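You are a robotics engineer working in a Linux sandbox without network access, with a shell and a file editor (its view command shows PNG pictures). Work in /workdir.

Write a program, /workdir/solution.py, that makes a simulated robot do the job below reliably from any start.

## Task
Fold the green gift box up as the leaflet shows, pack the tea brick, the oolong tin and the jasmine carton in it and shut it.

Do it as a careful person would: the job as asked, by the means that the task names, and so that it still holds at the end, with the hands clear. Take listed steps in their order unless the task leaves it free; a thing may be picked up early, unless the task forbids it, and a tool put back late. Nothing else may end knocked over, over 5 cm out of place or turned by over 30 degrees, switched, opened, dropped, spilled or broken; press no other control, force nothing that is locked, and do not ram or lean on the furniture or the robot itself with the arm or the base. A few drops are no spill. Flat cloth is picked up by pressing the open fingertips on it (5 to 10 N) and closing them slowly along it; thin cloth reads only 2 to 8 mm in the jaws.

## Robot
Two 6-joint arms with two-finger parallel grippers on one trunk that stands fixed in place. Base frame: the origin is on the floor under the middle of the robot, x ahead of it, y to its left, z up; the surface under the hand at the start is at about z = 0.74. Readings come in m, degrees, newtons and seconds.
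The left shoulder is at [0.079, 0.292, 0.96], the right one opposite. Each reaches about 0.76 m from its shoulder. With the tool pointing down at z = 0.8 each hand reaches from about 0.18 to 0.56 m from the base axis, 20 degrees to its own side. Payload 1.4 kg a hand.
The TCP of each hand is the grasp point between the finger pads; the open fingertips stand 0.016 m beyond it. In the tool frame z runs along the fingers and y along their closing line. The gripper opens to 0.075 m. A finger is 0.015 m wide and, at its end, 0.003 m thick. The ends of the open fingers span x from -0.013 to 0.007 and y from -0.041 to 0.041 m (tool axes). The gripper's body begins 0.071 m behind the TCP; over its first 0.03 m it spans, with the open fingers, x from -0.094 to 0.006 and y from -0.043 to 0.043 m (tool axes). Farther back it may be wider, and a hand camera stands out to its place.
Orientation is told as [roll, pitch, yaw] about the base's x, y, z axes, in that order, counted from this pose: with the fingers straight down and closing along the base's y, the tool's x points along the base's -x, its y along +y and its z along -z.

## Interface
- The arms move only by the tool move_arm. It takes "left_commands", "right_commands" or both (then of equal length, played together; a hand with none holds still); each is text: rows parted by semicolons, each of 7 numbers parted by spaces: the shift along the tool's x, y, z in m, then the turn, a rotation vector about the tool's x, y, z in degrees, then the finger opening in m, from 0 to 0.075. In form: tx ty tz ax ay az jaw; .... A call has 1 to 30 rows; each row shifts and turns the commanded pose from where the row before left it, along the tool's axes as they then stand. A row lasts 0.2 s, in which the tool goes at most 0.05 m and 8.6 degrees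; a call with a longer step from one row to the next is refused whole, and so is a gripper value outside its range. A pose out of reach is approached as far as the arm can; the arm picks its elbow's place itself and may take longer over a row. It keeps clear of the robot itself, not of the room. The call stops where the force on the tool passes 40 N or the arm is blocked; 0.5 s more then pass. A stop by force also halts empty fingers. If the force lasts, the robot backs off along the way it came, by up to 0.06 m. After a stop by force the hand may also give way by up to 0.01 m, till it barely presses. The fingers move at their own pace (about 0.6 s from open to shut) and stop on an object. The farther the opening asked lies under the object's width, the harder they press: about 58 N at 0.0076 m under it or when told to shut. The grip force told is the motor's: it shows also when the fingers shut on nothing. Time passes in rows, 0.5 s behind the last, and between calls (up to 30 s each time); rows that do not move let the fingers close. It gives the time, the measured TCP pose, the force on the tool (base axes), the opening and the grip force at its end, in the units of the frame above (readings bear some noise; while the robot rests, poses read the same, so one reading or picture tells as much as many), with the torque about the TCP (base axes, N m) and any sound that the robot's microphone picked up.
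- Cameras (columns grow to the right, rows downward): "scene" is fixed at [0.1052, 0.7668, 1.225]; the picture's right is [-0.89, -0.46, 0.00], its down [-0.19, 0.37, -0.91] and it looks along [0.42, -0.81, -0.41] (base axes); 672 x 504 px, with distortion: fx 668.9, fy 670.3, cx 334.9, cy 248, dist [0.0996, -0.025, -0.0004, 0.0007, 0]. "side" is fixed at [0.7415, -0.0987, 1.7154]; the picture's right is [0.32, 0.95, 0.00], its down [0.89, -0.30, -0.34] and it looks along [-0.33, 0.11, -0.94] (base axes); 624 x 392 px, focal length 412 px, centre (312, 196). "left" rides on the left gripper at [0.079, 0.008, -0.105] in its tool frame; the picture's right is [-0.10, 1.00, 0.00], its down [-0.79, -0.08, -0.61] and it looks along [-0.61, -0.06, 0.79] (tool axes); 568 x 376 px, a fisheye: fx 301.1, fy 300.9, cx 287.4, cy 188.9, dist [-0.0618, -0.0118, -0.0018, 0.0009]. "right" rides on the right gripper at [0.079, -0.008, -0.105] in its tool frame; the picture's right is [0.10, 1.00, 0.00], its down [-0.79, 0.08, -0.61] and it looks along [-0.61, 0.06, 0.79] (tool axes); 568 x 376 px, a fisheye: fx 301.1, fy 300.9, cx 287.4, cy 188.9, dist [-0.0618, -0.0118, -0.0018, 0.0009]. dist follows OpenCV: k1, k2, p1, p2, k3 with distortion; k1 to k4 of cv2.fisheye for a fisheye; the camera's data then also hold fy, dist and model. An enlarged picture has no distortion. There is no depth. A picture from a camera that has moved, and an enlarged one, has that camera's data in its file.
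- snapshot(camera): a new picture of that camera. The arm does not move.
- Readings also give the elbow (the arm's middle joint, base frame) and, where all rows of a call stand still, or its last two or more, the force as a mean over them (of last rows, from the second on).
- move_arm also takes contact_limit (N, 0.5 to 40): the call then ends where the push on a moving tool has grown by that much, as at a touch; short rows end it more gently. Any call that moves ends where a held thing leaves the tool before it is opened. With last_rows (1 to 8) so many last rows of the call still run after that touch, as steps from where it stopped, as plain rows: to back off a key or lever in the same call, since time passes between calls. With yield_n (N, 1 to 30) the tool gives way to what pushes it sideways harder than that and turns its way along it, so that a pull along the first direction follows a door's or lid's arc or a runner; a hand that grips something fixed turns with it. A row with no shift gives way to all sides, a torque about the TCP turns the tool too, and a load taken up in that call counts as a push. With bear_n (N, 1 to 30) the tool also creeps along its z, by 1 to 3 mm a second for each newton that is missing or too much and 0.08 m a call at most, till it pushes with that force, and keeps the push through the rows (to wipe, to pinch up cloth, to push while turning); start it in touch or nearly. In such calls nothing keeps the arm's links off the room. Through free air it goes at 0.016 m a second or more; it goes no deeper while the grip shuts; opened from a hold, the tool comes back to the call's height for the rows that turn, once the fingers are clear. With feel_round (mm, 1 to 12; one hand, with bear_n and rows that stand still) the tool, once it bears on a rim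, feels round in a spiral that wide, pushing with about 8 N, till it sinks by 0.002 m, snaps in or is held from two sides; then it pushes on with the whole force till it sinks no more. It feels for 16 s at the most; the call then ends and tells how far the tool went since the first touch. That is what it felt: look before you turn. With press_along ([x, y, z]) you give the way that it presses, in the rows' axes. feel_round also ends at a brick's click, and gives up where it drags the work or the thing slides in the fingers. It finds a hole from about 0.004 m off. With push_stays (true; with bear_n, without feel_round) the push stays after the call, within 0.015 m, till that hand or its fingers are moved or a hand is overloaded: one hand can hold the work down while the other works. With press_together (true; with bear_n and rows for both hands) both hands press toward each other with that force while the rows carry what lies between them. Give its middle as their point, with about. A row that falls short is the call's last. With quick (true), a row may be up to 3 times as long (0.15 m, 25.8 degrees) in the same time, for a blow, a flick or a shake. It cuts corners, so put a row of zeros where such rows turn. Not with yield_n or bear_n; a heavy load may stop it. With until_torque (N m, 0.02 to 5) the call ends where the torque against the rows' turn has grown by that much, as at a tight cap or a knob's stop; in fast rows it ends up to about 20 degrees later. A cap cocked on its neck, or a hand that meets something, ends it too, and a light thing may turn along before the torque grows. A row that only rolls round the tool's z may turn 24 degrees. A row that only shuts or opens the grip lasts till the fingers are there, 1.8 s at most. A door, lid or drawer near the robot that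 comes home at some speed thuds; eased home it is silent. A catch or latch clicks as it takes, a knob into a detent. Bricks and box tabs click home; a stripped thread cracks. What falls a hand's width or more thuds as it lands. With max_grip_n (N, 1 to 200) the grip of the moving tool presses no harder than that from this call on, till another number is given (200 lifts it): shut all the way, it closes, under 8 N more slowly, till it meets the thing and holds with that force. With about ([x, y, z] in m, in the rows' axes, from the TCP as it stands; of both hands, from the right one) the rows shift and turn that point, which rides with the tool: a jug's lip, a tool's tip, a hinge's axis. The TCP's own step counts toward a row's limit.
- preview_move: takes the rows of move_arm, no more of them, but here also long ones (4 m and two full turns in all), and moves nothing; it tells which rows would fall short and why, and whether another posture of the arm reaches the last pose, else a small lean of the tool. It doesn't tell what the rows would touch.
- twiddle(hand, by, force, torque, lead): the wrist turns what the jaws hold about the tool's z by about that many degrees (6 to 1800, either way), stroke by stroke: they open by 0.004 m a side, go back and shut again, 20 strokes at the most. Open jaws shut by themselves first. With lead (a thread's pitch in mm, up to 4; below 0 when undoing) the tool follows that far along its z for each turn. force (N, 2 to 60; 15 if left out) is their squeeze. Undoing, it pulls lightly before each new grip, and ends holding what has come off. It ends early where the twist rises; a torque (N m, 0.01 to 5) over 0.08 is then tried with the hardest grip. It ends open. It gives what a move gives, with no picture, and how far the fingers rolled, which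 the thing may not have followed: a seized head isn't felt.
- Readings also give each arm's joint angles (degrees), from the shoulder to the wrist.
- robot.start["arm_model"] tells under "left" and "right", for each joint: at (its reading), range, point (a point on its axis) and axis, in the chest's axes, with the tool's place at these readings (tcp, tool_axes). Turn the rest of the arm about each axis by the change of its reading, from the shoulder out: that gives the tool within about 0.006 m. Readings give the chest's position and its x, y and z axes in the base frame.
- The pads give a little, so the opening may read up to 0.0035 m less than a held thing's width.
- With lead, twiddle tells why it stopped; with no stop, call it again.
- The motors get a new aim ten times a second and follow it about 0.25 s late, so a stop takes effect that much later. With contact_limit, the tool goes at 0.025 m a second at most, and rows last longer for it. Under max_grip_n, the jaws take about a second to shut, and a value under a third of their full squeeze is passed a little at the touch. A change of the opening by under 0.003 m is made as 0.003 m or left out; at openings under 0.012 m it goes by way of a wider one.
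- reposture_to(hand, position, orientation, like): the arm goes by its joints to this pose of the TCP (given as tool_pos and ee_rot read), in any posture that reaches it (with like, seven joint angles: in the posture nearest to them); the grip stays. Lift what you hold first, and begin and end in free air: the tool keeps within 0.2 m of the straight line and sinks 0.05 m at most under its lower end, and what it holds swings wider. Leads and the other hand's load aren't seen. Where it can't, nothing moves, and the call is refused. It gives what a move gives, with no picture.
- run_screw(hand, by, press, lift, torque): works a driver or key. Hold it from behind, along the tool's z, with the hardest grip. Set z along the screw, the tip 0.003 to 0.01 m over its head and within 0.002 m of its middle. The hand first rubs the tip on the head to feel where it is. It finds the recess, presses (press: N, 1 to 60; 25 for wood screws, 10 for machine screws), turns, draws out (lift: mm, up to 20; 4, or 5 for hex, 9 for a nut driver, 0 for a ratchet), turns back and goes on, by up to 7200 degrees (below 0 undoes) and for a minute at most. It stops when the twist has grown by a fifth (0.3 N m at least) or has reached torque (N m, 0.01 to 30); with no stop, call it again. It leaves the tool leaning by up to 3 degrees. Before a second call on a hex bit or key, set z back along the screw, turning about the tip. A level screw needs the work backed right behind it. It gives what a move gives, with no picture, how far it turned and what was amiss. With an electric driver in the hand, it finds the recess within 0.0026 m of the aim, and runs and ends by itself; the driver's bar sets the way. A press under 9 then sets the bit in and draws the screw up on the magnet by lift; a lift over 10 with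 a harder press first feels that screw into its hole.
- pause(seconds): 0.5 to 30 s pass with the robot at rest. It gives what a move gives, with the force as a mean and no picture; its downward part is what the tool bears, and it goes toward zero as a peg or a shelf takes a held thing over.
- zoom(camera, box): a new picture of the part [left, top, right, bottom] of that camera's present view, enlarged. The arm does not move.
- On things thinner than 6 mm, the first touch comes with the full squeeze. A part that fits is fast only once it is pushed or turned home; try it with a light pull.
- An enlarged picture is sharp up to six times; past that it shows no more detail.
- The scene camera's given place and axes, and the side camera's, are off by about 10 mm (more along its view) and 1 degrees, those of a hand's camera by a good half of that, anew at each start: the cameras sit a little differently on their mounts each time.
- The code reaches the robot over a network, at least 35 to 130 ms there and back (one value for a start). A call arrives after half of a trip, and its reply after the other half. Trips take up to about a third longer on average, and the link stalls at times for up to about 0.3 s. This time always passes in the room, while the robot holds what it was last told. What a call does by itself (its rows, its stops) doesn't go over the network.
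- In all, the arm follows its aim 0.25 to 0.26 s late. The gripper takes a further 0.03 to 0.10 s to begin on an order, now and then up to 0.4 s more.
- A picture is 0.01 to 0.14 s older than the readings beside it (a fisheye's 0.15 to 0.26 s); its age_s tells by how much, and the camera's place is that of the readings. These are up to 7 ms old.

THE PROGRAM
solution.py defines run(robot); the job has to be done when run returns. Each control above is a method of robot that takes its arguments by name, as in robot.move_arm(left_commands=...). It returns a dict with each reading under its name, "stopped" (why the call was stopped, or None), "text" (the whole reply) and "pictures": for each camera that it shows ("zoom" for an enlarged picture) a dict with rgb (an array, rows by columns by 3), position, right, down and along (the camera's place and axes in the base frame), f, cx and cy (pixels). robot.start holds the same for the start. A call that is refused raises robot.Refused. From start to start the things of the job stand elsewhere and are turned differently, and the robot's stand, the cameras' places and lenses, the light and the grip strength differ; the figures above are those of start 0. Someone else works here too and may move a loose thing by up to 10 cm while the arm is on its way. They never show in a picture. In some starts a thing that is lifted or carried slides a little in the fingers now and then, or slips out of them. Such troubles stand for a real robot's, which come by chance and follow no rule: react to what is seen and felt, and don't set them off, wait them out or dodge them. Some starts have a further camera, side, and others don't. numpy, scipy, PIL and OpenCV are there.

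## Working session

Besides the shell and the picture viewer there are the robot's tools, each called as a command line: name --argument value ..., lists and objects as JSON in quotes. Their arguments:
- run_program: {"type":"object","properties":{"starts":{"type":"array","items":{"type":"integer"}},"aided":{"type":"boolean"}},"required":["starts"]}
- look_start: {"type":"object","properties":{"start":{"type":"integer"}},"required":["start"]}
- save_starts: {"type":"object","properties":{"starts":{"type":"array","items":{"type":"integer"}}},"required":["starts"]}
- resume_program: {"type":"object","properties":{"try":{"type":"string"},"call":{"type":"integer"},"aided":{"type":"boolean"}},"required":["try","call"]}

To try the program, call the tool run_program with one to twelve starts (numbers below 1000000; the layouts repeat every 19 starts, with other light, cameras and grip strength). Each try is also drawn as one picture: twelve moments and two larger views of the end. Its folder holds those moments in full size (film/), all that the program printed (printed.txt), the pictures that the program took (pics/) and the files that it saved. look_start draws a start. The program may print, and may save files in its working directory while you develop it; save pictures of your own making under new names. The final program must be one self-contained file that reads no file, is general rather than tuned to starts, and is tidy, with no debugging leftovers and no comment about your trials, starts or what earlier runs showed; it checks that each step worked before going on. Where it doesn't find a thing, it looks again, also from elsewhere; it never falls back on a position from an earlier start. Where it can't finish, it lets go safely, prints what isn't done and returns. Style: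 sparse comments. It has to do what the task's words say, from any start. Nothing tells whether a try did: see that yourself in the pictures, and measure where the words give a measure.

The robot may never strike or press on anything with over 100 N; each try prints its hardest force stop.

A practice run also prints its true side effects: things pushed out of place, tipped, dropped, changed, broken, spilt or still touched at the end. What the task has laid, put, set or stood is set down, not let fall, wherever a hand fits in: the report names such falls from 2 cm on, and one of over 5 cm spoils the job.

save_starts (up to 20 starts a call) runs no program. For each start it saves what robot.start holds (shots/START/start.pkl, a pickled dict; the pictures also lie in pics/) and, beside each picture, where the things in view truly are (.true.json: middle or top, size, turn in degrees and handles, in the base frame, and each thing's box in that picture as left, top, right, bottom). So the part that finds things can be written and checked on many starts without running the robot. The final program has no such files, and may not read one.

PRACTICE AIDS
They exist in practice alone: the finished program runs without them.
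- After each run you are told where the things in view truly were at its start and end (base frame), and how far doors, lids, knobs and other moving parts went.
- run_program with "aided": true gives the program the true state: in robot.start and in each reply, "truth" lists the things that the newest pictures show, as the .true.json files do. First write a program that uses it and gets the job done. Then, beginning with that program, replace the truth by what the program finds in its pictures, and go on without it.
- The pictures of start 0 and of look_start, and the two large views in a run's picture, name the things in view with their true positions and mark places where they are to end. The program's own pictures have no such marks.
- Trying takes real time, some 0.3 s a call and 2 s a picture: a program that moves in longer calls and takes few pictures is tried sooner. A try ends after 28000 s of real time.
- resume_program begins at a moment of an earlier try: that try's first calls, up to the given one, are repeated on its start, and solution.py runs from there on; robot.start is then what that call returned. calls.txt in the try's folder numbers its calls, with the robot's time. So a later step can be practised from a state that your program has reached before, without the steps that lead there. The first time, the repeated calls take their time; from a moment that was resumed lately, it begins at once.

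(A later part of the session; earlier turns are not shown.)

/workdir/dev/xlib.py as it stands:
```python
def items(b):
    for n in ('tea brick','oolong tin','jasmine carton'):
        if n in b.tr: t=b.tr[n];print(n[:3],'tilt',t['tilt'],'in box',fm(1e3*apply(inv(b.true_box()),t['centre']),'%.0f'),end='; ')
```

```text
truly, at the end (base frame, m): green gift box middle [0.382, 0.008, 0.741], turned -89.0 degrees; tea brick middle [0.393, 0.06, 0.753], turned -94.0 degrees; green gift box inside top [0.386, 0.008, 0.743], turned -89.0 degrees; oolong tin middle [0.391, 0.011, 0.754], turned -90.0 degrees; jasmine carton middle [0.265, -0.481, 0.751], turned -73.0 degrees; green gift box left lid wing middle [0.437, 0.113, 0.853], turned to 0.2 degrees (shut 90.0, open 0.0); green gift box tuck flap middle [0.436, 0.009, 0.929], turned to 12.5 degrees (shut 90.0, open 0.0); green gift box left wall top middle [0.38, 0.098, 0.8], turned to 80.6 degrees (shut 90.0, open 0.0); green gift box left outer wall middle [0.38, 0.102, 0.771], turned to 89.6 degrees (shut 90.0, open 0.0); green gift box left front ear middle [0.35, 0.098, 0.769], turned to 89.5 degrees (shut 90.0, open 0.0); green gift box left inner wall middle [0.38, 0.095, 0.772], turned to 98.6 degrees (shut 90.0, open 0.0); green gift box lid middle [0.439, 0.01, 0.852], turned to -1.3 degrees (shut 90.0, open 0.0); green gift box left back ear middle [0.411, 0.099, 0.769], turned to 89.5 degrees (shut 90.0, open 0.0); green gift box front wall middle [0.329, 0.007, 0.77], turned to 90.1 degrees (shut 90.0, open 0.0); green gift box back wall middle [0.437, 0.01, 0.771], turned to 89.3 degrees (shut 90.0, open 0.0); green gift box right lid wing middle [0.441, -0.094, 0.853], turned to 1.1 degrees (shut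 90.0, open 0.0)
truly, parts that move: green gift box right outer wall turns from 90 (shut) to 0 (open) degrees: -0 at the start, -0 to 90.5 on the way, 89.5 at the end; green gift box right wall top turns from 90 (shut) to 0 (open) degrees: 0 at the start, -0.1 to 96.5 on the way, 88.9 at the end; green gift box left wall top turns from 90 (shut) to 0 (open) degrees: 0 at the start, 0 to 98.8 on the way, 80.6 at the end; green gift box left back ear turns from 90 (shut) to 0 (open) degrees: 0 at the start, -36.7 to 152.9 on the way, 89.5 at the end; green gift box right front ear turns from 90 (shut) to 0 (open) degrees: -0 at the start, -26.5 to 146.7 on the way, 89.5 at the end; green gift box left inner wall turns from 90 (shut) to 0 (open) degrees: 0 at the start, 0 to 110.8 on the way, 98.6 at the end; green gift box left outer wall turns from 90 (shut) to 0 (open) degrees: -0 at the start, -0 to 90.5 on the way, 89.6 at the end; green gift box right inner wall turns from 90 (shut) to 0 (open) degrees: 0 at the start, 0 to 110.8 on the way, 90.4 at the end
#34 found(5) tea -13 2 ool -10 -1 jas -4 11; #34 take tea 0/15; #47 take ool 0/15; #159 377 -3 -179 fix -8 2 -0; misfit 0.6 5 sights 2/0.4 2/0.2
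#175 tuck=5; #191 tuck=14; #208 back=58 tuck=16; #236 back=88 Lbe=-19 Rbe=-18; #252 front=5 tuck=14; #268 front=14 back=76; #284 front=21; #310 front=88 Lfe=-11 Rfe=-12 Lbe=-15 Rbe=-15; #323 365 1 -90; #348 372 11 -87 Rfe=24 Rbe=90; #367 front=78 Rfe=89; #392 Lfe=89 Lbe=92; #441 front=89 back=86 Rout=91 Rtop=83 Rinn=96; #445 click, click; #452; #482 click, click; #492 376 10 -88 back=90 Lout=90 Ltop=84 Linn=96; #492 take tea 0/30; #511; in -34 5; #511 take ool 0/30; #530; in -5 8; #530 take jas 0/30; #540 right hand out of reach, approached as far as the arm can: row 5 (row 5: the arm would meet the robot's body; short by 0.018 m and; #553; #556 take jas 0/30; #563 right hand out of reach, approached as far as the arm can: row 5 (row 5: the arm would meet the robot's body; short by 0.017 m and; #576; #579 take jas 0/30; #586 right hand out of reach, approached as far as the arm can: row 5 (row 5: the arm would meet the robot's body; short by 0.025 m and; #599; #602 take jas 0/30; #609 right hand out of reach, approached as far as the arm can: row 5 (row 5: the arm would meet the robot's body; short by 0.021 m and; #622; #625 take jas 0/30; #632 right hand out of reach, approached as far as the arm can: row 5 (row 5: the arm would meet the robot's body; short by 0.024 m and; #645; #648 take jas 0/30; #655 right hand out of reach, approached as far as the arm can: row 5 (row 5: the arm would meet the robot's body; short by 0.021 m and; #668; #671 take jas 0/30; #678 right hand out of reach, approached as far as the arm can: row 5 (row 5: the arm would meet the robot's body; short by 0.018 m and; #691; GIVEUP the jasmine carton is not in the box [('main', 1942), ('<lambda>', 1835), ('pack_item', 1892), ('pack_item', 1805), ('repeat', 1695)]

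start 36: the program ran to its end; ended at 1176 s after 693 calls; force stops 1, the hardest at 40 N; side effects: none; picture: runs/078_start36/film.png
truly, at the start (base frame, m): green gift box middle [0.358, 0.034, 0.741], turned -125.0 degrees; tea brick middle [0.282, 0.348, 0.75], turned -100.0 degrees; green gift box inside top [0.362, 0.031, 0.743], turned -125.0 degrees; oolong tin middle [0.38, 0.381, 0.751], turned 112.0 degrees; jasmine carton middle [0.331, -0.223, 0.751], turned -103.0 degrees; green gift box right front ear middle [0.226, -0.012, 0.741], turned to -0.0 degrees (shut 90.0, open 0.0); green gift box right outer wall middle [0.287, -0.066, 0.741], turned to -0.0 degrees (shut 90.0, open 0.0); green gift box right wall top middle [0.269, -0.093, 0.741], turned to 0.0 degrees (shut 90.0, open 0.0); green gift box front wall middle [0.291, 0.082, 0.741], turned to 0.0 degrees (shut 90.0, open 0.0); green gift box right inner wall middle [0.25, -0.118, 0.741], turned to 0.0 degrees (shut 90.0, open 0.0); green gift box right back ear middle [0.359, -0.106, 0.741], turned to 0.0 degrees (shut 90.0, open 0.0); green gift box back wall middle [0.426, -0.015, 0.741], turned to -0.0 degrees (shut 90.0, open 0.0); green gift box left front ear middle [0.358, 0.174, 0.741], turned to -0.0 degrees (shut 90.0, open 0.0); green gift box left outer wall middle [0.429, 0.133, 0.741], turned to -0.0 degrees (shut 90.0, open 0.0); green gift box right lid wing middle [0.433, -0.146, 0.741], turned to 0.0 degrees (shut 90.0, open 0.0); green gift box lid middle [0.492, -0.062, 0.741], turned to -0.0 degrees (shut 90.0, open 0.0)
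truly, at the end (base frame, m): green gift box middle [0.37, -0.009, 0.741], turned -90.0 degrees; jasmine carton middle [0.375, -0.053, 0.754], turned -90.0 degrees; green gift box right wall top middle [0.37, -0.099, 0.8], turned to 81.4 degrees (shut 90.0, open 0.0); green gift box left wall top middle [0.37, 0.082, 0.8], turned to 90.0 degrees (shut 90.0, open 0.0); green gift box right front ear middle [0.34, -0.099, 0.769], turned to 89.5 degrees (shut 90.0, open 0.0); green gift box left outer wall middle [0.37, 0.085, 0.771], turned to 89.5 degrees (shut 90.0, open 0.0); green gift box right outer wall middle [0.37, -0.102, 0.771], turned to 89.6 degrees (shut 90.0, open 0.0); green gift box right lid wing middle [0.371, -0.09, 0.776], turned to 90.4 degrees (shut 90.0, open 0.0); green gift box left lid wing middle [0.371, 0.073, 0.776], turned to 90.4 degrees (shut 90.0, open 0.0); green gift box left front ear middle [0.339, 0.082, 0.769], turned to 89.5 degrees (shut 90.0, open 0.0); green gift box right inner wall middle [0.37, -0.095, 0.772], turned to 97.8 degrees (shut 90.0, open 0.0); green gift box left inner wall middle [0.37, 0.078, 0.771], turned to 89.3 degrees (shut 90.0, open 0.0); green gift box left back ear middle [0.4, 0.082, 0.769], turned to 89.5 degrees (shut 90.0, open 0.0); green gift box lid middle [0.371, -0.009, 0.797], turned to 91.4 degrees (shut 90.0, open 0.0); green gift box front wall middle [0.316, -0.009, 0.77], turned to 89.3 degrees (shut 90.0, open 0.0); green gift box tuck flap middle [0.319, -0.009, 0.769], turned to 88.1 degrees (shut 90.0, open 0.0)
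truly, parts that move: green gift box right front ear turns from 90 (shut) to 0 (open) degrees: -0 at the start, -27.2 to 147.3 on the way, 89.5 at the end; green gift box right outer wall turns from 90 (shut) to 0 (open) degrees: -0 at the start, -0 to 90.5 on the way, 89.6 at the end; green gift box right wall top turns from 90 (shut) to 0 (open) degrees: 0 at the start, 0 to 97.1 on the way, 81.4 at the end; green gift box front wall turns from 90 (shut) to 0 (open) degrees: 0 at the start, 0 to 147.9 on the way, 89.3 at the end; green gift box right inner wall turns from 90 (shut) to 0 (open) degrees: 0 at the start, 0 to 110.3 on the way, 97.8 at the end; green gift box right back ear turns from 90 (shut) to 0 (open) degrees: 0 at the start, -34.2 to 148.2 on the way, 89.5 at the end; green gift box back wall turns from 90 (shut) to 0 (open) degrees: -0 at the start, -0 to 148.4 on the way, 91.1 at the end; green gift box left front ear turns from 90 (shut) to 0 (open) degrees: -0 at the start, -27.2 to 151.9 on the way, 89.5 at the end
#34 found(5) tea -11 -6 ool -11 -2 jas 2 6; #34 take ool 180/15; #47 take tea 180/-20; #63 take tea 0/15; #76 take jas 0/15; #171 380 -3 -178 fix -3 6 -0; misfit 0.6 2 sights 1/0.3 1/0.2
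#187 tuck=5; #203 tuck=10; #219 tuck=18; #236 back=57; #264 380 3 -179 back=88 Lbe=-17 Rbe=-17; #280 front=5; #296 front=12 back=75 Lbe=-14; #312 front=20; #328 379 -1 -180 front=28 Lbe=-17; #355 front=88 Lfe=-11 Rfe=-12 Lbe=-12 Rbe=-13; #368 366 1 -90; #393 front=78 Rfe=89 Rbe=89; #418 Lfe=91 Lbe=90; #452 click, click; #463 front=90 back=88 Rout=90 Rtop=84 Rinn=96; HITCH #487 a move was stopped [('roll', 1415)]
#500 372 0 -89 Lout=92 Ltop=84 Linn=96; #504 click, click; #511; #511 take tea 0/30; #530; in -33 6; #530 take ool 0/30; #549; in -4 3; #549 take jas 0/30; #568; in 47 6; #591 tuck=10 Rwin=92; #613 Lwin=91; #638 lid=-12 tuck=64; #660 lid=0; #693 lid=93 tuck=86 ag0.74; DONE 693 cpu 125
tea tilt 0 in box -49 12 13; ool tilt 0 in box -6 4 14; jas tilt 0 in box 44 5 14;

start 37: the program ran to its end; ended at 1089 s after 632 calls; force stops 0; side effects: none; picture: runs/078_start37/film.png
truly, at the start (base frame, m): green gift box middle [0.481, -0.115, 0.741], turned -92.0 degrees; tea brick middle [0.684, 0.079, 0.75], turned -168.0 degrees; green gift box inside top [0.485, -0.115, 0.743], turned -92.0 degrees; oolong tin middle [0.497, 0.244, 0.751], turned 143.0 degrees; jasmine carton middle [0.418, -0.413, 0.751], turned -86.0 degrees; green gift box front wall middle [0.398, -0.111, 0.741], turned to 0.0 degrees (shut 90.0, open 0.0); green gift box right front ear middle [0.394, -0.225, 0.741], turned to -0.0 degrees (shut 90.0, open 0.0); red lantern pane middle [0.365, 0.782, 0.808], turned -90.0 degrees; red lantern pane middle [0.41, 0.782, 0.808], turned -90.0 degrees; green gift box left front ear middle [0.404, 0.002, 0.741], turned to -0.0 degrees (shut 90.0, open 0.0); red lantern pane middle [0.455, 0.782, 0.808], turned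 -90.0 degrees; green gift box right outer wall middle [0.476, -0.237, 0.741], turned to -0.0 degrees (shut 90.0, open 0.0); green gift box right wall top middle [0.474, -0.269, 0.741], turned to 0.0 degrees (shut 90.0, open 0.0); green gift box right inner wall middle [0.473, -0.301, 0.741], turned to 0.0 degrees (shut 90.0, open 0.0); green gift box left outer wall middle [0.486, 0.008, 0.741], turned to -0.0 degrees (shut 90.0, open 0.0); green gift box back wall middle [0.564, -0.118, 0.741], turned to -0.0 degrees (shut 90.0, open 0.0)
truly, at the end (base frame, m): green gift box middle [0.361, 0.002, 0.741], turned -88.0 degrees; tea brick middle [0.371, 0.055, 0.753], turned -98.0 degrees; green gift box inside top [0.365, 0.002, 0.743], turned -88.0 degrees; oolong tin middle [0.367, 0.01, 0.754], turned 87.0 degrees; jasmine carton middle [0.37, -0.041, 0.754], turned -88.0 degrees; green gift box right wall top middle [0.365, -0.088, 0.8], turned to 80.7 degrees (shut 90.0, open 0.0); green gift box left wall top middle [0.358, 0.092, 0.8], turned to 83.2 degrees (shut 90.0, open 0.0); green gift box right outer wall middle [0.365, -0.091, 0.771], turned to 89.6 degrees (shut 90.0, open 0.0); green gift box right lid wing middle [0.365, -0.079, 0.776], turned to 92.8 degrees (shut 90.0, open 0.0); green gift box right front ear middle [0.334, -0.089, 0.769], turned to 89.5 degrees (shut 90.0, open 0.0); green gift box right inner wall middle [0.364, -0.084, 0.772], turned to 98.5 degrees (shut 90.0, open 0.0); green gift box right back ear middle [0.394, -0.087, 0.769], turned to 89.5 degrees (shut 90.0, open 0.0); green gift box left outer wall middle [0.358, 0.096, 0.771], turned to 89.6 degrees (shut 90.0, open 0.0); green gift box left lid wing middle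 [0.359, 0.084, 0.776], turned to 89.0 degrees (shut 90.0, open 0.0); green gift box left front ear middle [0.327, 0.091, 0.769], turned to 89.5 degrees (shut 90.0, open 0.0); green gift box left inner wall middle [0.358, 0.088, 0.772], turned to 96.0 degrees (shut 90.0, open 0.0)
truly, parts that move: green gift box front wall turns from 90 (shut) to 0 (open) degrees: 0 at the start, 0 to 148.6 on the way, 89.3 at the end; green gift box right front ear turns from 90 (shut) to 0 (open) degrees: -0 at the start, -28.1 to 145.3 on the way, 89.5 at the end; green gift box left front ear turns from 90 (shut) to 0 (open) degrees: -0 at the start, -28.1 to 149.9 on the way, 89.5 at the end; green gift box right outer wall turns from 90 (shut) to 0 (open) degrees: -0 at the start, -0.1 to 90.5 on the way, 89.6 at the end; green gift box right wall top turns from 90 (shut) to 0 (open) degrees: 0 at the start, -0.1 to 98.2 on the way, 80.7 at the end; green gift box right inner wall turns from 90 (shut) to 0 (open) degrees: 0 at the start, 0 to 109.4 on the way, 98.5 at the end; green gift box left outer wall turns from 90 (shut) to 0 (open) degrees: -0 at the start, -0 to 90.4 on the way, 89.6 at the end; green gift box back wall turns from 90 (shut) to 0 (open) degrees: -0 at the start, -0.1 to 149 on the way, 91 at the end
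#34 found(5) tea 2 -21 ool 11 -10 jas -10 -5; #34 take jas 0/15; #47 take ool 180/15; #60 take tea 15/44; #164 411 -8 -175 fix 1 -8 -1; misfit 0.9 3 sights 2/0.2 2/0.2
#180 tuck=6; #196 tuck=13; #213 back=57; #242 back=88 Lbe=-19 Rbe=-18; #258 front=7; #274 front=15 back=75; #290 front=23; #318 front=89 Lfe=-12 Rfe=-12 Lbe=-16; #331 368 -2 -90; #356 front=78 Rfe=87 Rbe=89; #381 front=76 Lfe=91 Lbe=87; #412 click, click; #422 front=90 back=89 Rfe=90 Rout=90 Rtop=84 Rinn=96; #446 click, click; #457 Lbe=90 Lout=90 Ltop=84 Linn=96; #457 take tea 0/30; #476; in -35 8; #476 take ool 0/30; #495; in -8 5; #495 take jas 0/30; #514 366 -5 -89; in 46 6; #537 tuck=9 Rwin=94; #560 Lwin=89 Rwin=91; HITCH #565 None None
#592 363 -5 -90 lid=-12 tuck=65; HITCH #597 None None
#632 lid=93 tuck=87 ag0.76; DONE 632 cpu 116
tea tilt 0 in box -53 12 13; ool tilt 0 in box -8 6 14; jas tilt 0 in box 43 7 14;

start 24: the program ran to its end; ended at 1148 s after 647 calls; force stops 0; side effects: none; picture: runs/078_start24/film.png
truly, at the start (base frame, m): green gift box middle [0.446, 0.052, 0.741], turned -73.0 degrees; tea brick middle [0.381, 0.357, 0.75], turned 10.0 degrees; green gift box inside top [0.45, 0.053, 0.743], turned -73.0 degrees; oolong tin middle [0.604, 0.382, 0.751], turned 175.0 degrees; jasmine carton middle [0.427, -0.235, 0.751], turned 30.0 degrees; green gift box left inner wall middle [0.392, 0.231, 0.741], turned to 0.0 degrees (shut 90.0, open 0.0); green gift box left wall top middle [0.401, 0.2, 0.741], turned to 0.0 degrees (shut 90.0, open 0.0); green gift box left front ear middle [0.335, 0.137, 0.741], turned to -0.0 degrees (shut 90.0, open 0.0); green gift box left outer wall middle [0.41, 0.169, 0.741], turned to -0.0 degrees (shut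 90.0, open 0.0); green gift box front wall middle [0.367, 0.028, 0.741], turned to 0.0 degrees (shut 90.0, open 0.0); green gift box right front ear middle [0.401, -0.08, 0.741], turned to -0.0 degrees (shut 90.0, open 0.0); green gift box left back ear middle [0.491, 0.185, 0.741], turned to 0.0 degrees (shut 90.0, open 0.0); green gift box right outer wall middle [0.482, -0.065, 0.741], turned to -0.0 degrees (shut 90.0, open 0.0); green gift box right wall top middle [0.491, -0.096, 0.741], turned to 0.0 degrees (shut 90.0, open 0.0); green gift box back wall middle [0.526, 0.076, 0.741], turned to -0.0 degrees (shut 90.0, open 0.0); green gift box left lid wing middle [0.574, 0.199, 0.741], turned to 0.0 degrees (shut 90.0, open 0.0)
truly, at the end (base frame, m): green gift box middle [0.343, -0.018, 0.741], turned -91.0 degrees; tea brick middle [0.356, 0.028, 0.753], turned 80.0 degrees; green gift box inside top [0.347, -0.018, 0.743], turned -91.0 degrees; oolong tin middle [0.353, -0.013, 0.754], turned 80.0 degrees; jasmine carton middle [0.348, -0.063, 0.754], turned 88.0 degrees; green gift box right wall top middle [0.341, -0.109, 0.8], turned to 82.1 degrees (shut 90.0, open 0.0); green gift box left wall top middle [0.345, 0.072, 0.8], turned to 82.6 degrees (shut 90.0, open 0.0); green gift box right lid wing middle [0.342, -0.101, 0.776], turned to 89.4 degrees (shut 90.0, open 0.0); green gift box right outer wall middle [0.341, -0.112, 0.771], turned to 89.6 degrees (shut 90.0, open 0.0); green gift box right front ear middle [0.311, -0.108, 0.769], turned to 89.5 degrees (shut 90.0, open 0.0); green gift box right inner wall middle [0.341, -0.105, 0.772], turned to 97.1 degrees (shut 90.0, open 0.0); green gift box left outer wall middle [0.345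, 0.075, 0.771], turned to 89.6 degrees (shut 90.0, open 0.0); green gift box right back ear middle [0.371, -0.109, 0.769], turned to 89.5 degrees (shut 90.0, open 0.0); green gift box left lid wing middle [0.346, 0.063, 0.776], turned to 92.5 degrees (shut 90.0, open 0.0); green gift box left front ear middle [0.314, 0.072, 0.769], turned to 89.5 degrees (shut 90.0, open 0.0); green gift box left inner wall middle [0.345, 0.068, 0.772], turned to 96.6 degrees (shut 90.0, open 0.0)
truly, parts that move: green gift box left inner wall turns from 90 (shut) to 0 (open) degrees: 0 at the start, -0.4 to 109 on the way, 96.6 at the end; green gift box left wall top turns from 90 (shut) to 0 (open) degrees: 0 at the start, -0.5 to 99.4 on the way, 82.6 at the end; green gift box left front ear turns from 90 (shut) to 0 (open) degrees: -0 at the start, -27.9 to 153.4 on the way, 89.5 at the end; green gift box left outer wall turns from 90 (shut) to 0 (open) degrees: -0 at the start, -0 to 90.5 on the way, 89.6 at the end; green gift box front wall turns from 90 (shut) to 0 (open) degrees: 0 at the start, 0 to 148.6 on the way, 89.3 at the end; green gift box right front ear turns from 90 (shut) to 0 (open) degrees: -0 at the start, -27.9 to 144.8 on the way, 89.5 at the end; green gift box left back ear turns from 90 (shut) to 0 (open) degrees: 0 at the start, -45.8 to 148.5 on the way, 89.5 at the end; green gift box right outer wall turns from 90 (shut) to 0 (open) degrees: -0 at the start, -0.2 to 90.4 on the way, 89.6 at the end
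#34 found(5) tea -3 1 ool 0 22 jas 19 12; #34 take ool 165/15; #47 take tea 180/15; #63 take jas 180/15; #176 409 -2 -175 fix 13 11 -1; misfit 1.1 28 sights 1/0.3 1/0.2
#192 tuck=6; #208 tuck=13; #225 back=55; #254 back=90 Lfe=18 Lbe=-23 Rbe=-23 Lfe!18/0; #270 409 -4 -176 front=5 Lfe!18/0; #286 410 -7 -177 front=9 back=73 Lbe=-19 Lfe!18/0; #302 front=19 tuck=10 Lfe!18/0; #318 front=28 Lfe!18/0; #345 409 -12 -178 front=89 Lfe=-12 Rfe=-13; #358 368 -6 -90; #383 front=77 tuck=13 Rfe=87 Rbe=86; #408 back=76 Lfe=92 Lbe=89; #440 click, click; #450 front=89 back=89 Rfe=90 Rbe=90 Rout=90 Rtop=84 Rinn=96; #476 click, click; #486 Lout=90 Ltop=84 Linn=96; #486 take tea 0/30; #505; in -28 10; #505 take ool 0/30; #524; in -2 6; #524 take jas 0/30; #543 365 -8 -88; in 47 5; #566 tuck=9 Rwin=91; #589 Lwin=93; #614 357 -9 -90 lid=-11 tuck=64; #647 lid=93 tuck=88 ag0.75; DONE 647 cpu 132
tea tilt 0 in box -46 12 13; ool tilt 0 in box -5 10 14; jas tilt 0 in box 45 6 14;
```

```bash
cd /workdir/dev; wc -l s*.py dbg.py x10.py xlib.py 2>/dev/null; cat mk.sh; cat x10.py; cat dbg.py
```

```text
   179 s10_math.py
   116 s20_box.py
    62 s30_flat.py
   225 s35_view.py
    45 s37_items.py
   150 s40_rig.py
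    78 s50_cal.py
   105 s60_job.py
   171 s65_look.py
   311 s70_fold.py
   110 s80_pack.py
   122 s85_lid.py
   164 s90_task.py
    21 stiff.py
    98 dbg.py
     5 x10.py
     3 xlib.py
  1965 total
#!/bin/bash
# mk.sh FILE [RUN CALL]
cd /workdir/dev; cat s[0-9]*_*.py dbg.py xlib.py $1 > ../solution.py
if [ -n "$2" ]; then python3 - $2 $3 >> ../solution.py <<'P'
import sys,glob,pickle,base64,zlib
L=pickle.load(open(glob.glob("/workdir/runs/"+sys.argv[1]+"*")[0]+'/log.pkl','rb'));n=int(sys.argv[2])
e=[x for x in L['log'] if x['n']==n][0];r={}
for x in L['log']:
    if x['n']<=n: r.update(x['reply'])
r['truth']=list({t['name']:t for x in L['log'] if x['n']<=n for t in x['reply'].get('truth') or []}.values())
print('RESUME=pickle.loads(__import__("zlib").decompress(__import__("base64").b64decode(%r)))'%base64.b64encode(zlib.compress(pickle.dumps(dict(e=e,reply=r,model=L['model'])))).decode())
P
fi
python3 -c "import ast;ast.parse(open('../solution.py').read())"
def main(b):
    for i,step in enumerate(b.steps()):
        if i>=FROM: step()
    print('DONE',b.n,'cpu %.0f'%time.process_time());items(b)
FROM=0
import pickle, time
np.set_printoptions(suppress=True, precision=4, linewidth=200)
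CEN={'back wall':(0,.083),'front wall':(0,-.083),'left outer wall':(-.1225,0),'right outer wall':(.1225,0),'left wall top':(-.1548,0),'right wall top':(.1548,0),'left inner wall':(-.1866,0),'right inner wall':(.1866,0),'lid':(0,.1645),'left front ear':(-.1137,-.0817),'right front ear':(.1137,-.0817),'left back ear':(-.1137,.0817),'right back ear':(.1137,.0817)}
TN={'front wall':'front','back wall':'back','lid':'lid','tuck flap':'tuck'}
for w,s in (('left',-1),('right',1)):
    for a,b in (('front ear','front ear'),('back ear','back ear'),('outer wall','outer'),('wall top','top'),('inner wall','inner'),('lid wing','wing')): TN[w+' '+a]=(b,s)
def short(n): return n if isinstance(n,str) else 'LR'[n[1]>0]+{'front ear':'fe','back ear':'be'}.get(n[0],n[0][:3])
def fm(v,k='%.1f'): return ' '.join(k%x for x in np.ravel(v))
TOP=[c for c in (globals().get(n) for n in ('Job','Folder','Packer','Closer','Task')) if c][-1]
KEEP=['tr','fix0','angles','items','middle','hoped','loose','sights','clicks']
FITS=[];_solve=BoxFit.solve
def _s(f,*a): FITS.append(f);return _solve(f,*a)
BoxFit.solve=_s
class Dbg(TOP):
    def __init__(s,robot):
        s.n=0;s.trace=[];s.log=[];s.tr={};s.live={};s.sides=['side'];super().__init__(robot);s.absorb(robot.start)
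    def absorb(s,r):
        if r.get('truth'):
            s.live={t['name'].replace('green gift box ',''):t for t in r['truth']};s.tr.update(s.live)
    def call(s,control,**a):
        r=super().call(control,**a);s.n+=1;s.absorb(r)
        s.log.append(dict(n=s.n,control=control,args=a,reply={k:v for k,v in r.items() if k!='pictures'},box=s.box.copy(),extra={k:__import__('copy').deepcopy(getattr(s,k)) for k in KEEP if hasattr(s,k)},arms={h:dict(q=x.q,goal=x.goal,target=x.target,offset=x.offset,mount=x.mount,jaw=x.jaw,width=x.width) for h,x in s.arms.items()}))
        x=[l for l in r['text'].split('\n') if l.strip() and not l.startswith(('left_','right_','chest','clock')) and 'joints allow' not in l and 'stops so far' not in l]
        x=[l for l in x if not l.startswith('heard')]+re.findall(r'heard: ([a-z, ]*?)(?=clock|$)',r['text'],re.M)
        x=[l for l in x if 'force on the tool passed' not in l and 'left the tool' not in l or s.carrying]
        if x and 'leant' in x[0]:
            s.leant=getattr(s,'leant',-9);x=x if s.n>s.leant+3 else x[1:];s.leant=s.n
        if x and control=='move_arm': print('#%d'%s.n,*[l[:130] for l in x],end='; ')
        return r
    def play(s,paths,**k):
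        ok=super().play(paths,**k);f=__import__('sys')._getframe(1)
        while f.f_code.co_name in ('go','jaws','settle','<lambda>','sweep','travel'): f=f.f_back
        s.trace.append('#%d %s:%d '%(s.n,f.f_code.co_name,f.f_lineno)+' '.join('%s %s f %s g%.0f'%(h[0],fm(1e3*apply(inv(s.box),s.arms[h].place()),'%.0f'),fm(s.arms[h].push()@s.box[:3,:3],'%.0f'),1e3*s.arms[h].width) for h in paths)+('' if ok else ' STOP')+' | '+s.state())
        return ok
    def look(s):
        t=time.process_time();n=s.n;s.fits=[];super().look();s.log[-1]['looked']=dict(box=s.box,angles=dict(s.angles));ag=max(f.agreement for f in FITS[-3:]);FITS.clear();o=['#%d'%s.n]
        if np.abs(s.box-getattr(s,'Told',0)).max()>.015: o+=[fm(s.box[:2,3]*1e3,'%.0f'),'%.0f'%yaw_of(s.box)];s.Told=s.box
        o+=[s.changes()]+['ag%.2f'%ag]*int(ag<.8)+['AGAIN']*(sum(e['control']=='zoom' for e in s.log if e['n']>n)>2)
        if s.tr:
            T=s.true_box();A=s.true_angles()
            if not hasattr(s,'fix0'): s.fix0=s.box[:3,3]-T[:3,3];o+=['fix',fm(s.fix0*1e3,'%.0f')]
            e=np.r_[(s.box[:2,3]-T[:2,3]-s.fix0[:2])*1e3,wrap(yaw_of(s.box)-yaw_of(T))]
            if np.abs(e).max()>3: o+=['ERR',fm(e)]
            o+=['%s!%.0f/%.0f'%(short(k),s.angles[k],v) for k,v in A.items() if abs(s.angles[k]-v)>(12 if k[0] in('top','inner') else 8 if k[0] in('front ear','back ear') else 4)]
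        print(*[x for x in o if x],end='; ')
    def note_item(s,name,view,near,reach):
        ok=super().note_item(name,view,near,reach)
        if not ok and reach>.1: print('#%d UNSEEN %s %.2f'%(s.n,name[:3],match_item(view,name,near,reach,0)[0]),end='; ')
        return ok
    def find_items(s,names):
        n=s.n;super().find_items(names);print('#%d found(%d)'%(s.n,s.n-n),*[x[:3]+(' '+fm(1e3*(s.items[x][:2,3]-s.tr[x]['centre'][:2]),'%.0f') if x in s.tr else '') for x in names],end='; ')
    def carry(s,name,turn,pitch,deliver): print('#%d take %s %d/%d'%(s.n,name[:3],turn,pitch),end='; ');return super().carry(name,turn,pitch,deliver)
    def pack_item(s,name):
        super().pack_item(name);M=inv(s.box)@s.items[name];print('in',fm(M[:2,3]*1e3,'%.0f'),end='; ')
    def changes(s):
        if not hasattr(s,'told'): s.told={}
        o=[(n,v) for n,v in s.angles.items() if abs(v-s.told.get(n,0))>2.5];s.told.update(o);return ' '.join('%s=%.0f'%(short(n),v) for n,v in o)
    def withdraw(s):
        e=__import__('sys').exc_info()[1];print('HITCH #%d'%s.n,e,e and [(f.name,f.lineno) for f in __import__('traceback').extract_tb(e.__traceback__)][2:-1]);super().withdraw()
    def place_blank(s):
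        super().place_blank();print('misfit %.1f %.0f sights'%(np.median(s.calibration.misfit),max(s.calibration.misfit)),*['%.0f/%.1f'%(np.linalg.norm(M[:3,3])*1e3,np.degrees(np.linalg.norm(rotvec(M[:3,:3])))) for M in s.sights.values()])
    def true_box(s):
        b=s.tr['green gift box'];return flat_pose(*b['centre'][:2],b['yaw'])
    def true_angles(s): return {TN[n]:t['now'] for n,t in s.tr.items() if n in TN}
    def state(s):
        o='';b=s.live.get('green gift box')
        if b:
            d=apply(inv(s.box),b['centre']+getattr(s,'fix0',np.zeros(3)))-[0,0,HALF];y=wrap(b['yaw']-yaw_of(s.box))
            if np.abs(d).max()>0.0015 or abs(y)>1 or b['tilt']>0: o='BOX %s y%.0f t%.0f '%(fm(d*1e3,'%.0f'),y,b['tilt'])
        return o+' '.join('%s=%.0f'%(short(TN[n]),t['now']) for n,t in sorted(s.live.items()) if n in TN and abs(t['now'])>1.5)
    def show(s,h,tag='',at=TIP):
        print(tag,'#%d'%s.n,h[0],fm(1e3*apply(inv(s.box),s.arms[h].place(at)),'%.0f'),'| f',fm(s.arms[h].push(at)@s.box[:3,:3],'%.0f'),'g%.0f'%(1e3*s.arms[h].width),s.state())
    def peek(s,c,p=(0,0,0.03),w=0.35):
        if not hasattr(s,'cams'): s.cams={}
        cam=s.cams.get(c) or s.call('snapshot',camera=c)['pictures'][c];s.cams[c]=cam
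        d=apply(s.box,p)-cam['position'];u=cam['cx']+cam['f']*(d@cam['right'])/(d@cam['along']);v=cam['cy']+cam['f']*(d@cam['down'])/(d@cam['along'])
        H,W=cam['rgb'].shape[:2];w=w*cam['f']/(d@cam['along']);h=w*H/W
        u=np.clip(u,w/2,W-w/2);v=np.clip(v,h/2,H-h/2)
        return s.call('zoom',camera=c,box=[float(x) for x in (u-w/2,v-h/2,u+w/2,v+h/2)])
    def save(s): open('trace.txt','w').write('\n'.join(s.trace)+'\n');pickle.dump(dict(log=s.log,model=s.robot.start.get('arm_model')),open('log.pkl','wb'))
RESUME=None
class Proxy:
    def __init__(s,r,start): s._r=r;s.start=start
    def __getattr__(s,k): return getattr(s._r,k)
def run(robot):
    if RESUME: robot=Proxy(robot,{**RESUME['reply'],**robot.start,'arm_model':RESUME['model'],'chest position':[0,0,0.96]})
    b=Dbg(robot)
    if RESUME:
        b.absorb(RESUME['reply']);b.absorb(robot._r.start);e=RESUME['e'];b.n=e['n'];b.box=e['box'];b.__dict__.update({k:v for k,v in e.get('extra',{}).items() if k!='tr'});b.tr={**e.get('extra',{}).get('tr',{}),**b.tr}
        for h,a in b.arms.items(): a.__dict__.update({k:v for k,v in e['arms'][h].items() if k not in ('q','width')})
    try: main(b)
    except (GiveUp,Hitch) as e: print('GIVEUP',e,[(f.name,f.lineno) for f in __import__('traceback').extract_tb(e.__traceback__)][1:])
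    finally: b.save()
def titem(b,n):
    t=b.tr[n];return flat_pose(*(np.array(t['centre'])+getattr(b,'fix',np.zeros(3)))[:2],t['yaw'])
def items(b):
    for n in ('tea brick','oolong tin','jasmine carton'):
        t=b.tr[n];print(n,fm(t['centre'],'%.3f'),t['yaw'],'tilt',t['tilt'],'in box',fm(1e3*apply(inv(b.true_box()),t['centre']),'%.0f'))
```

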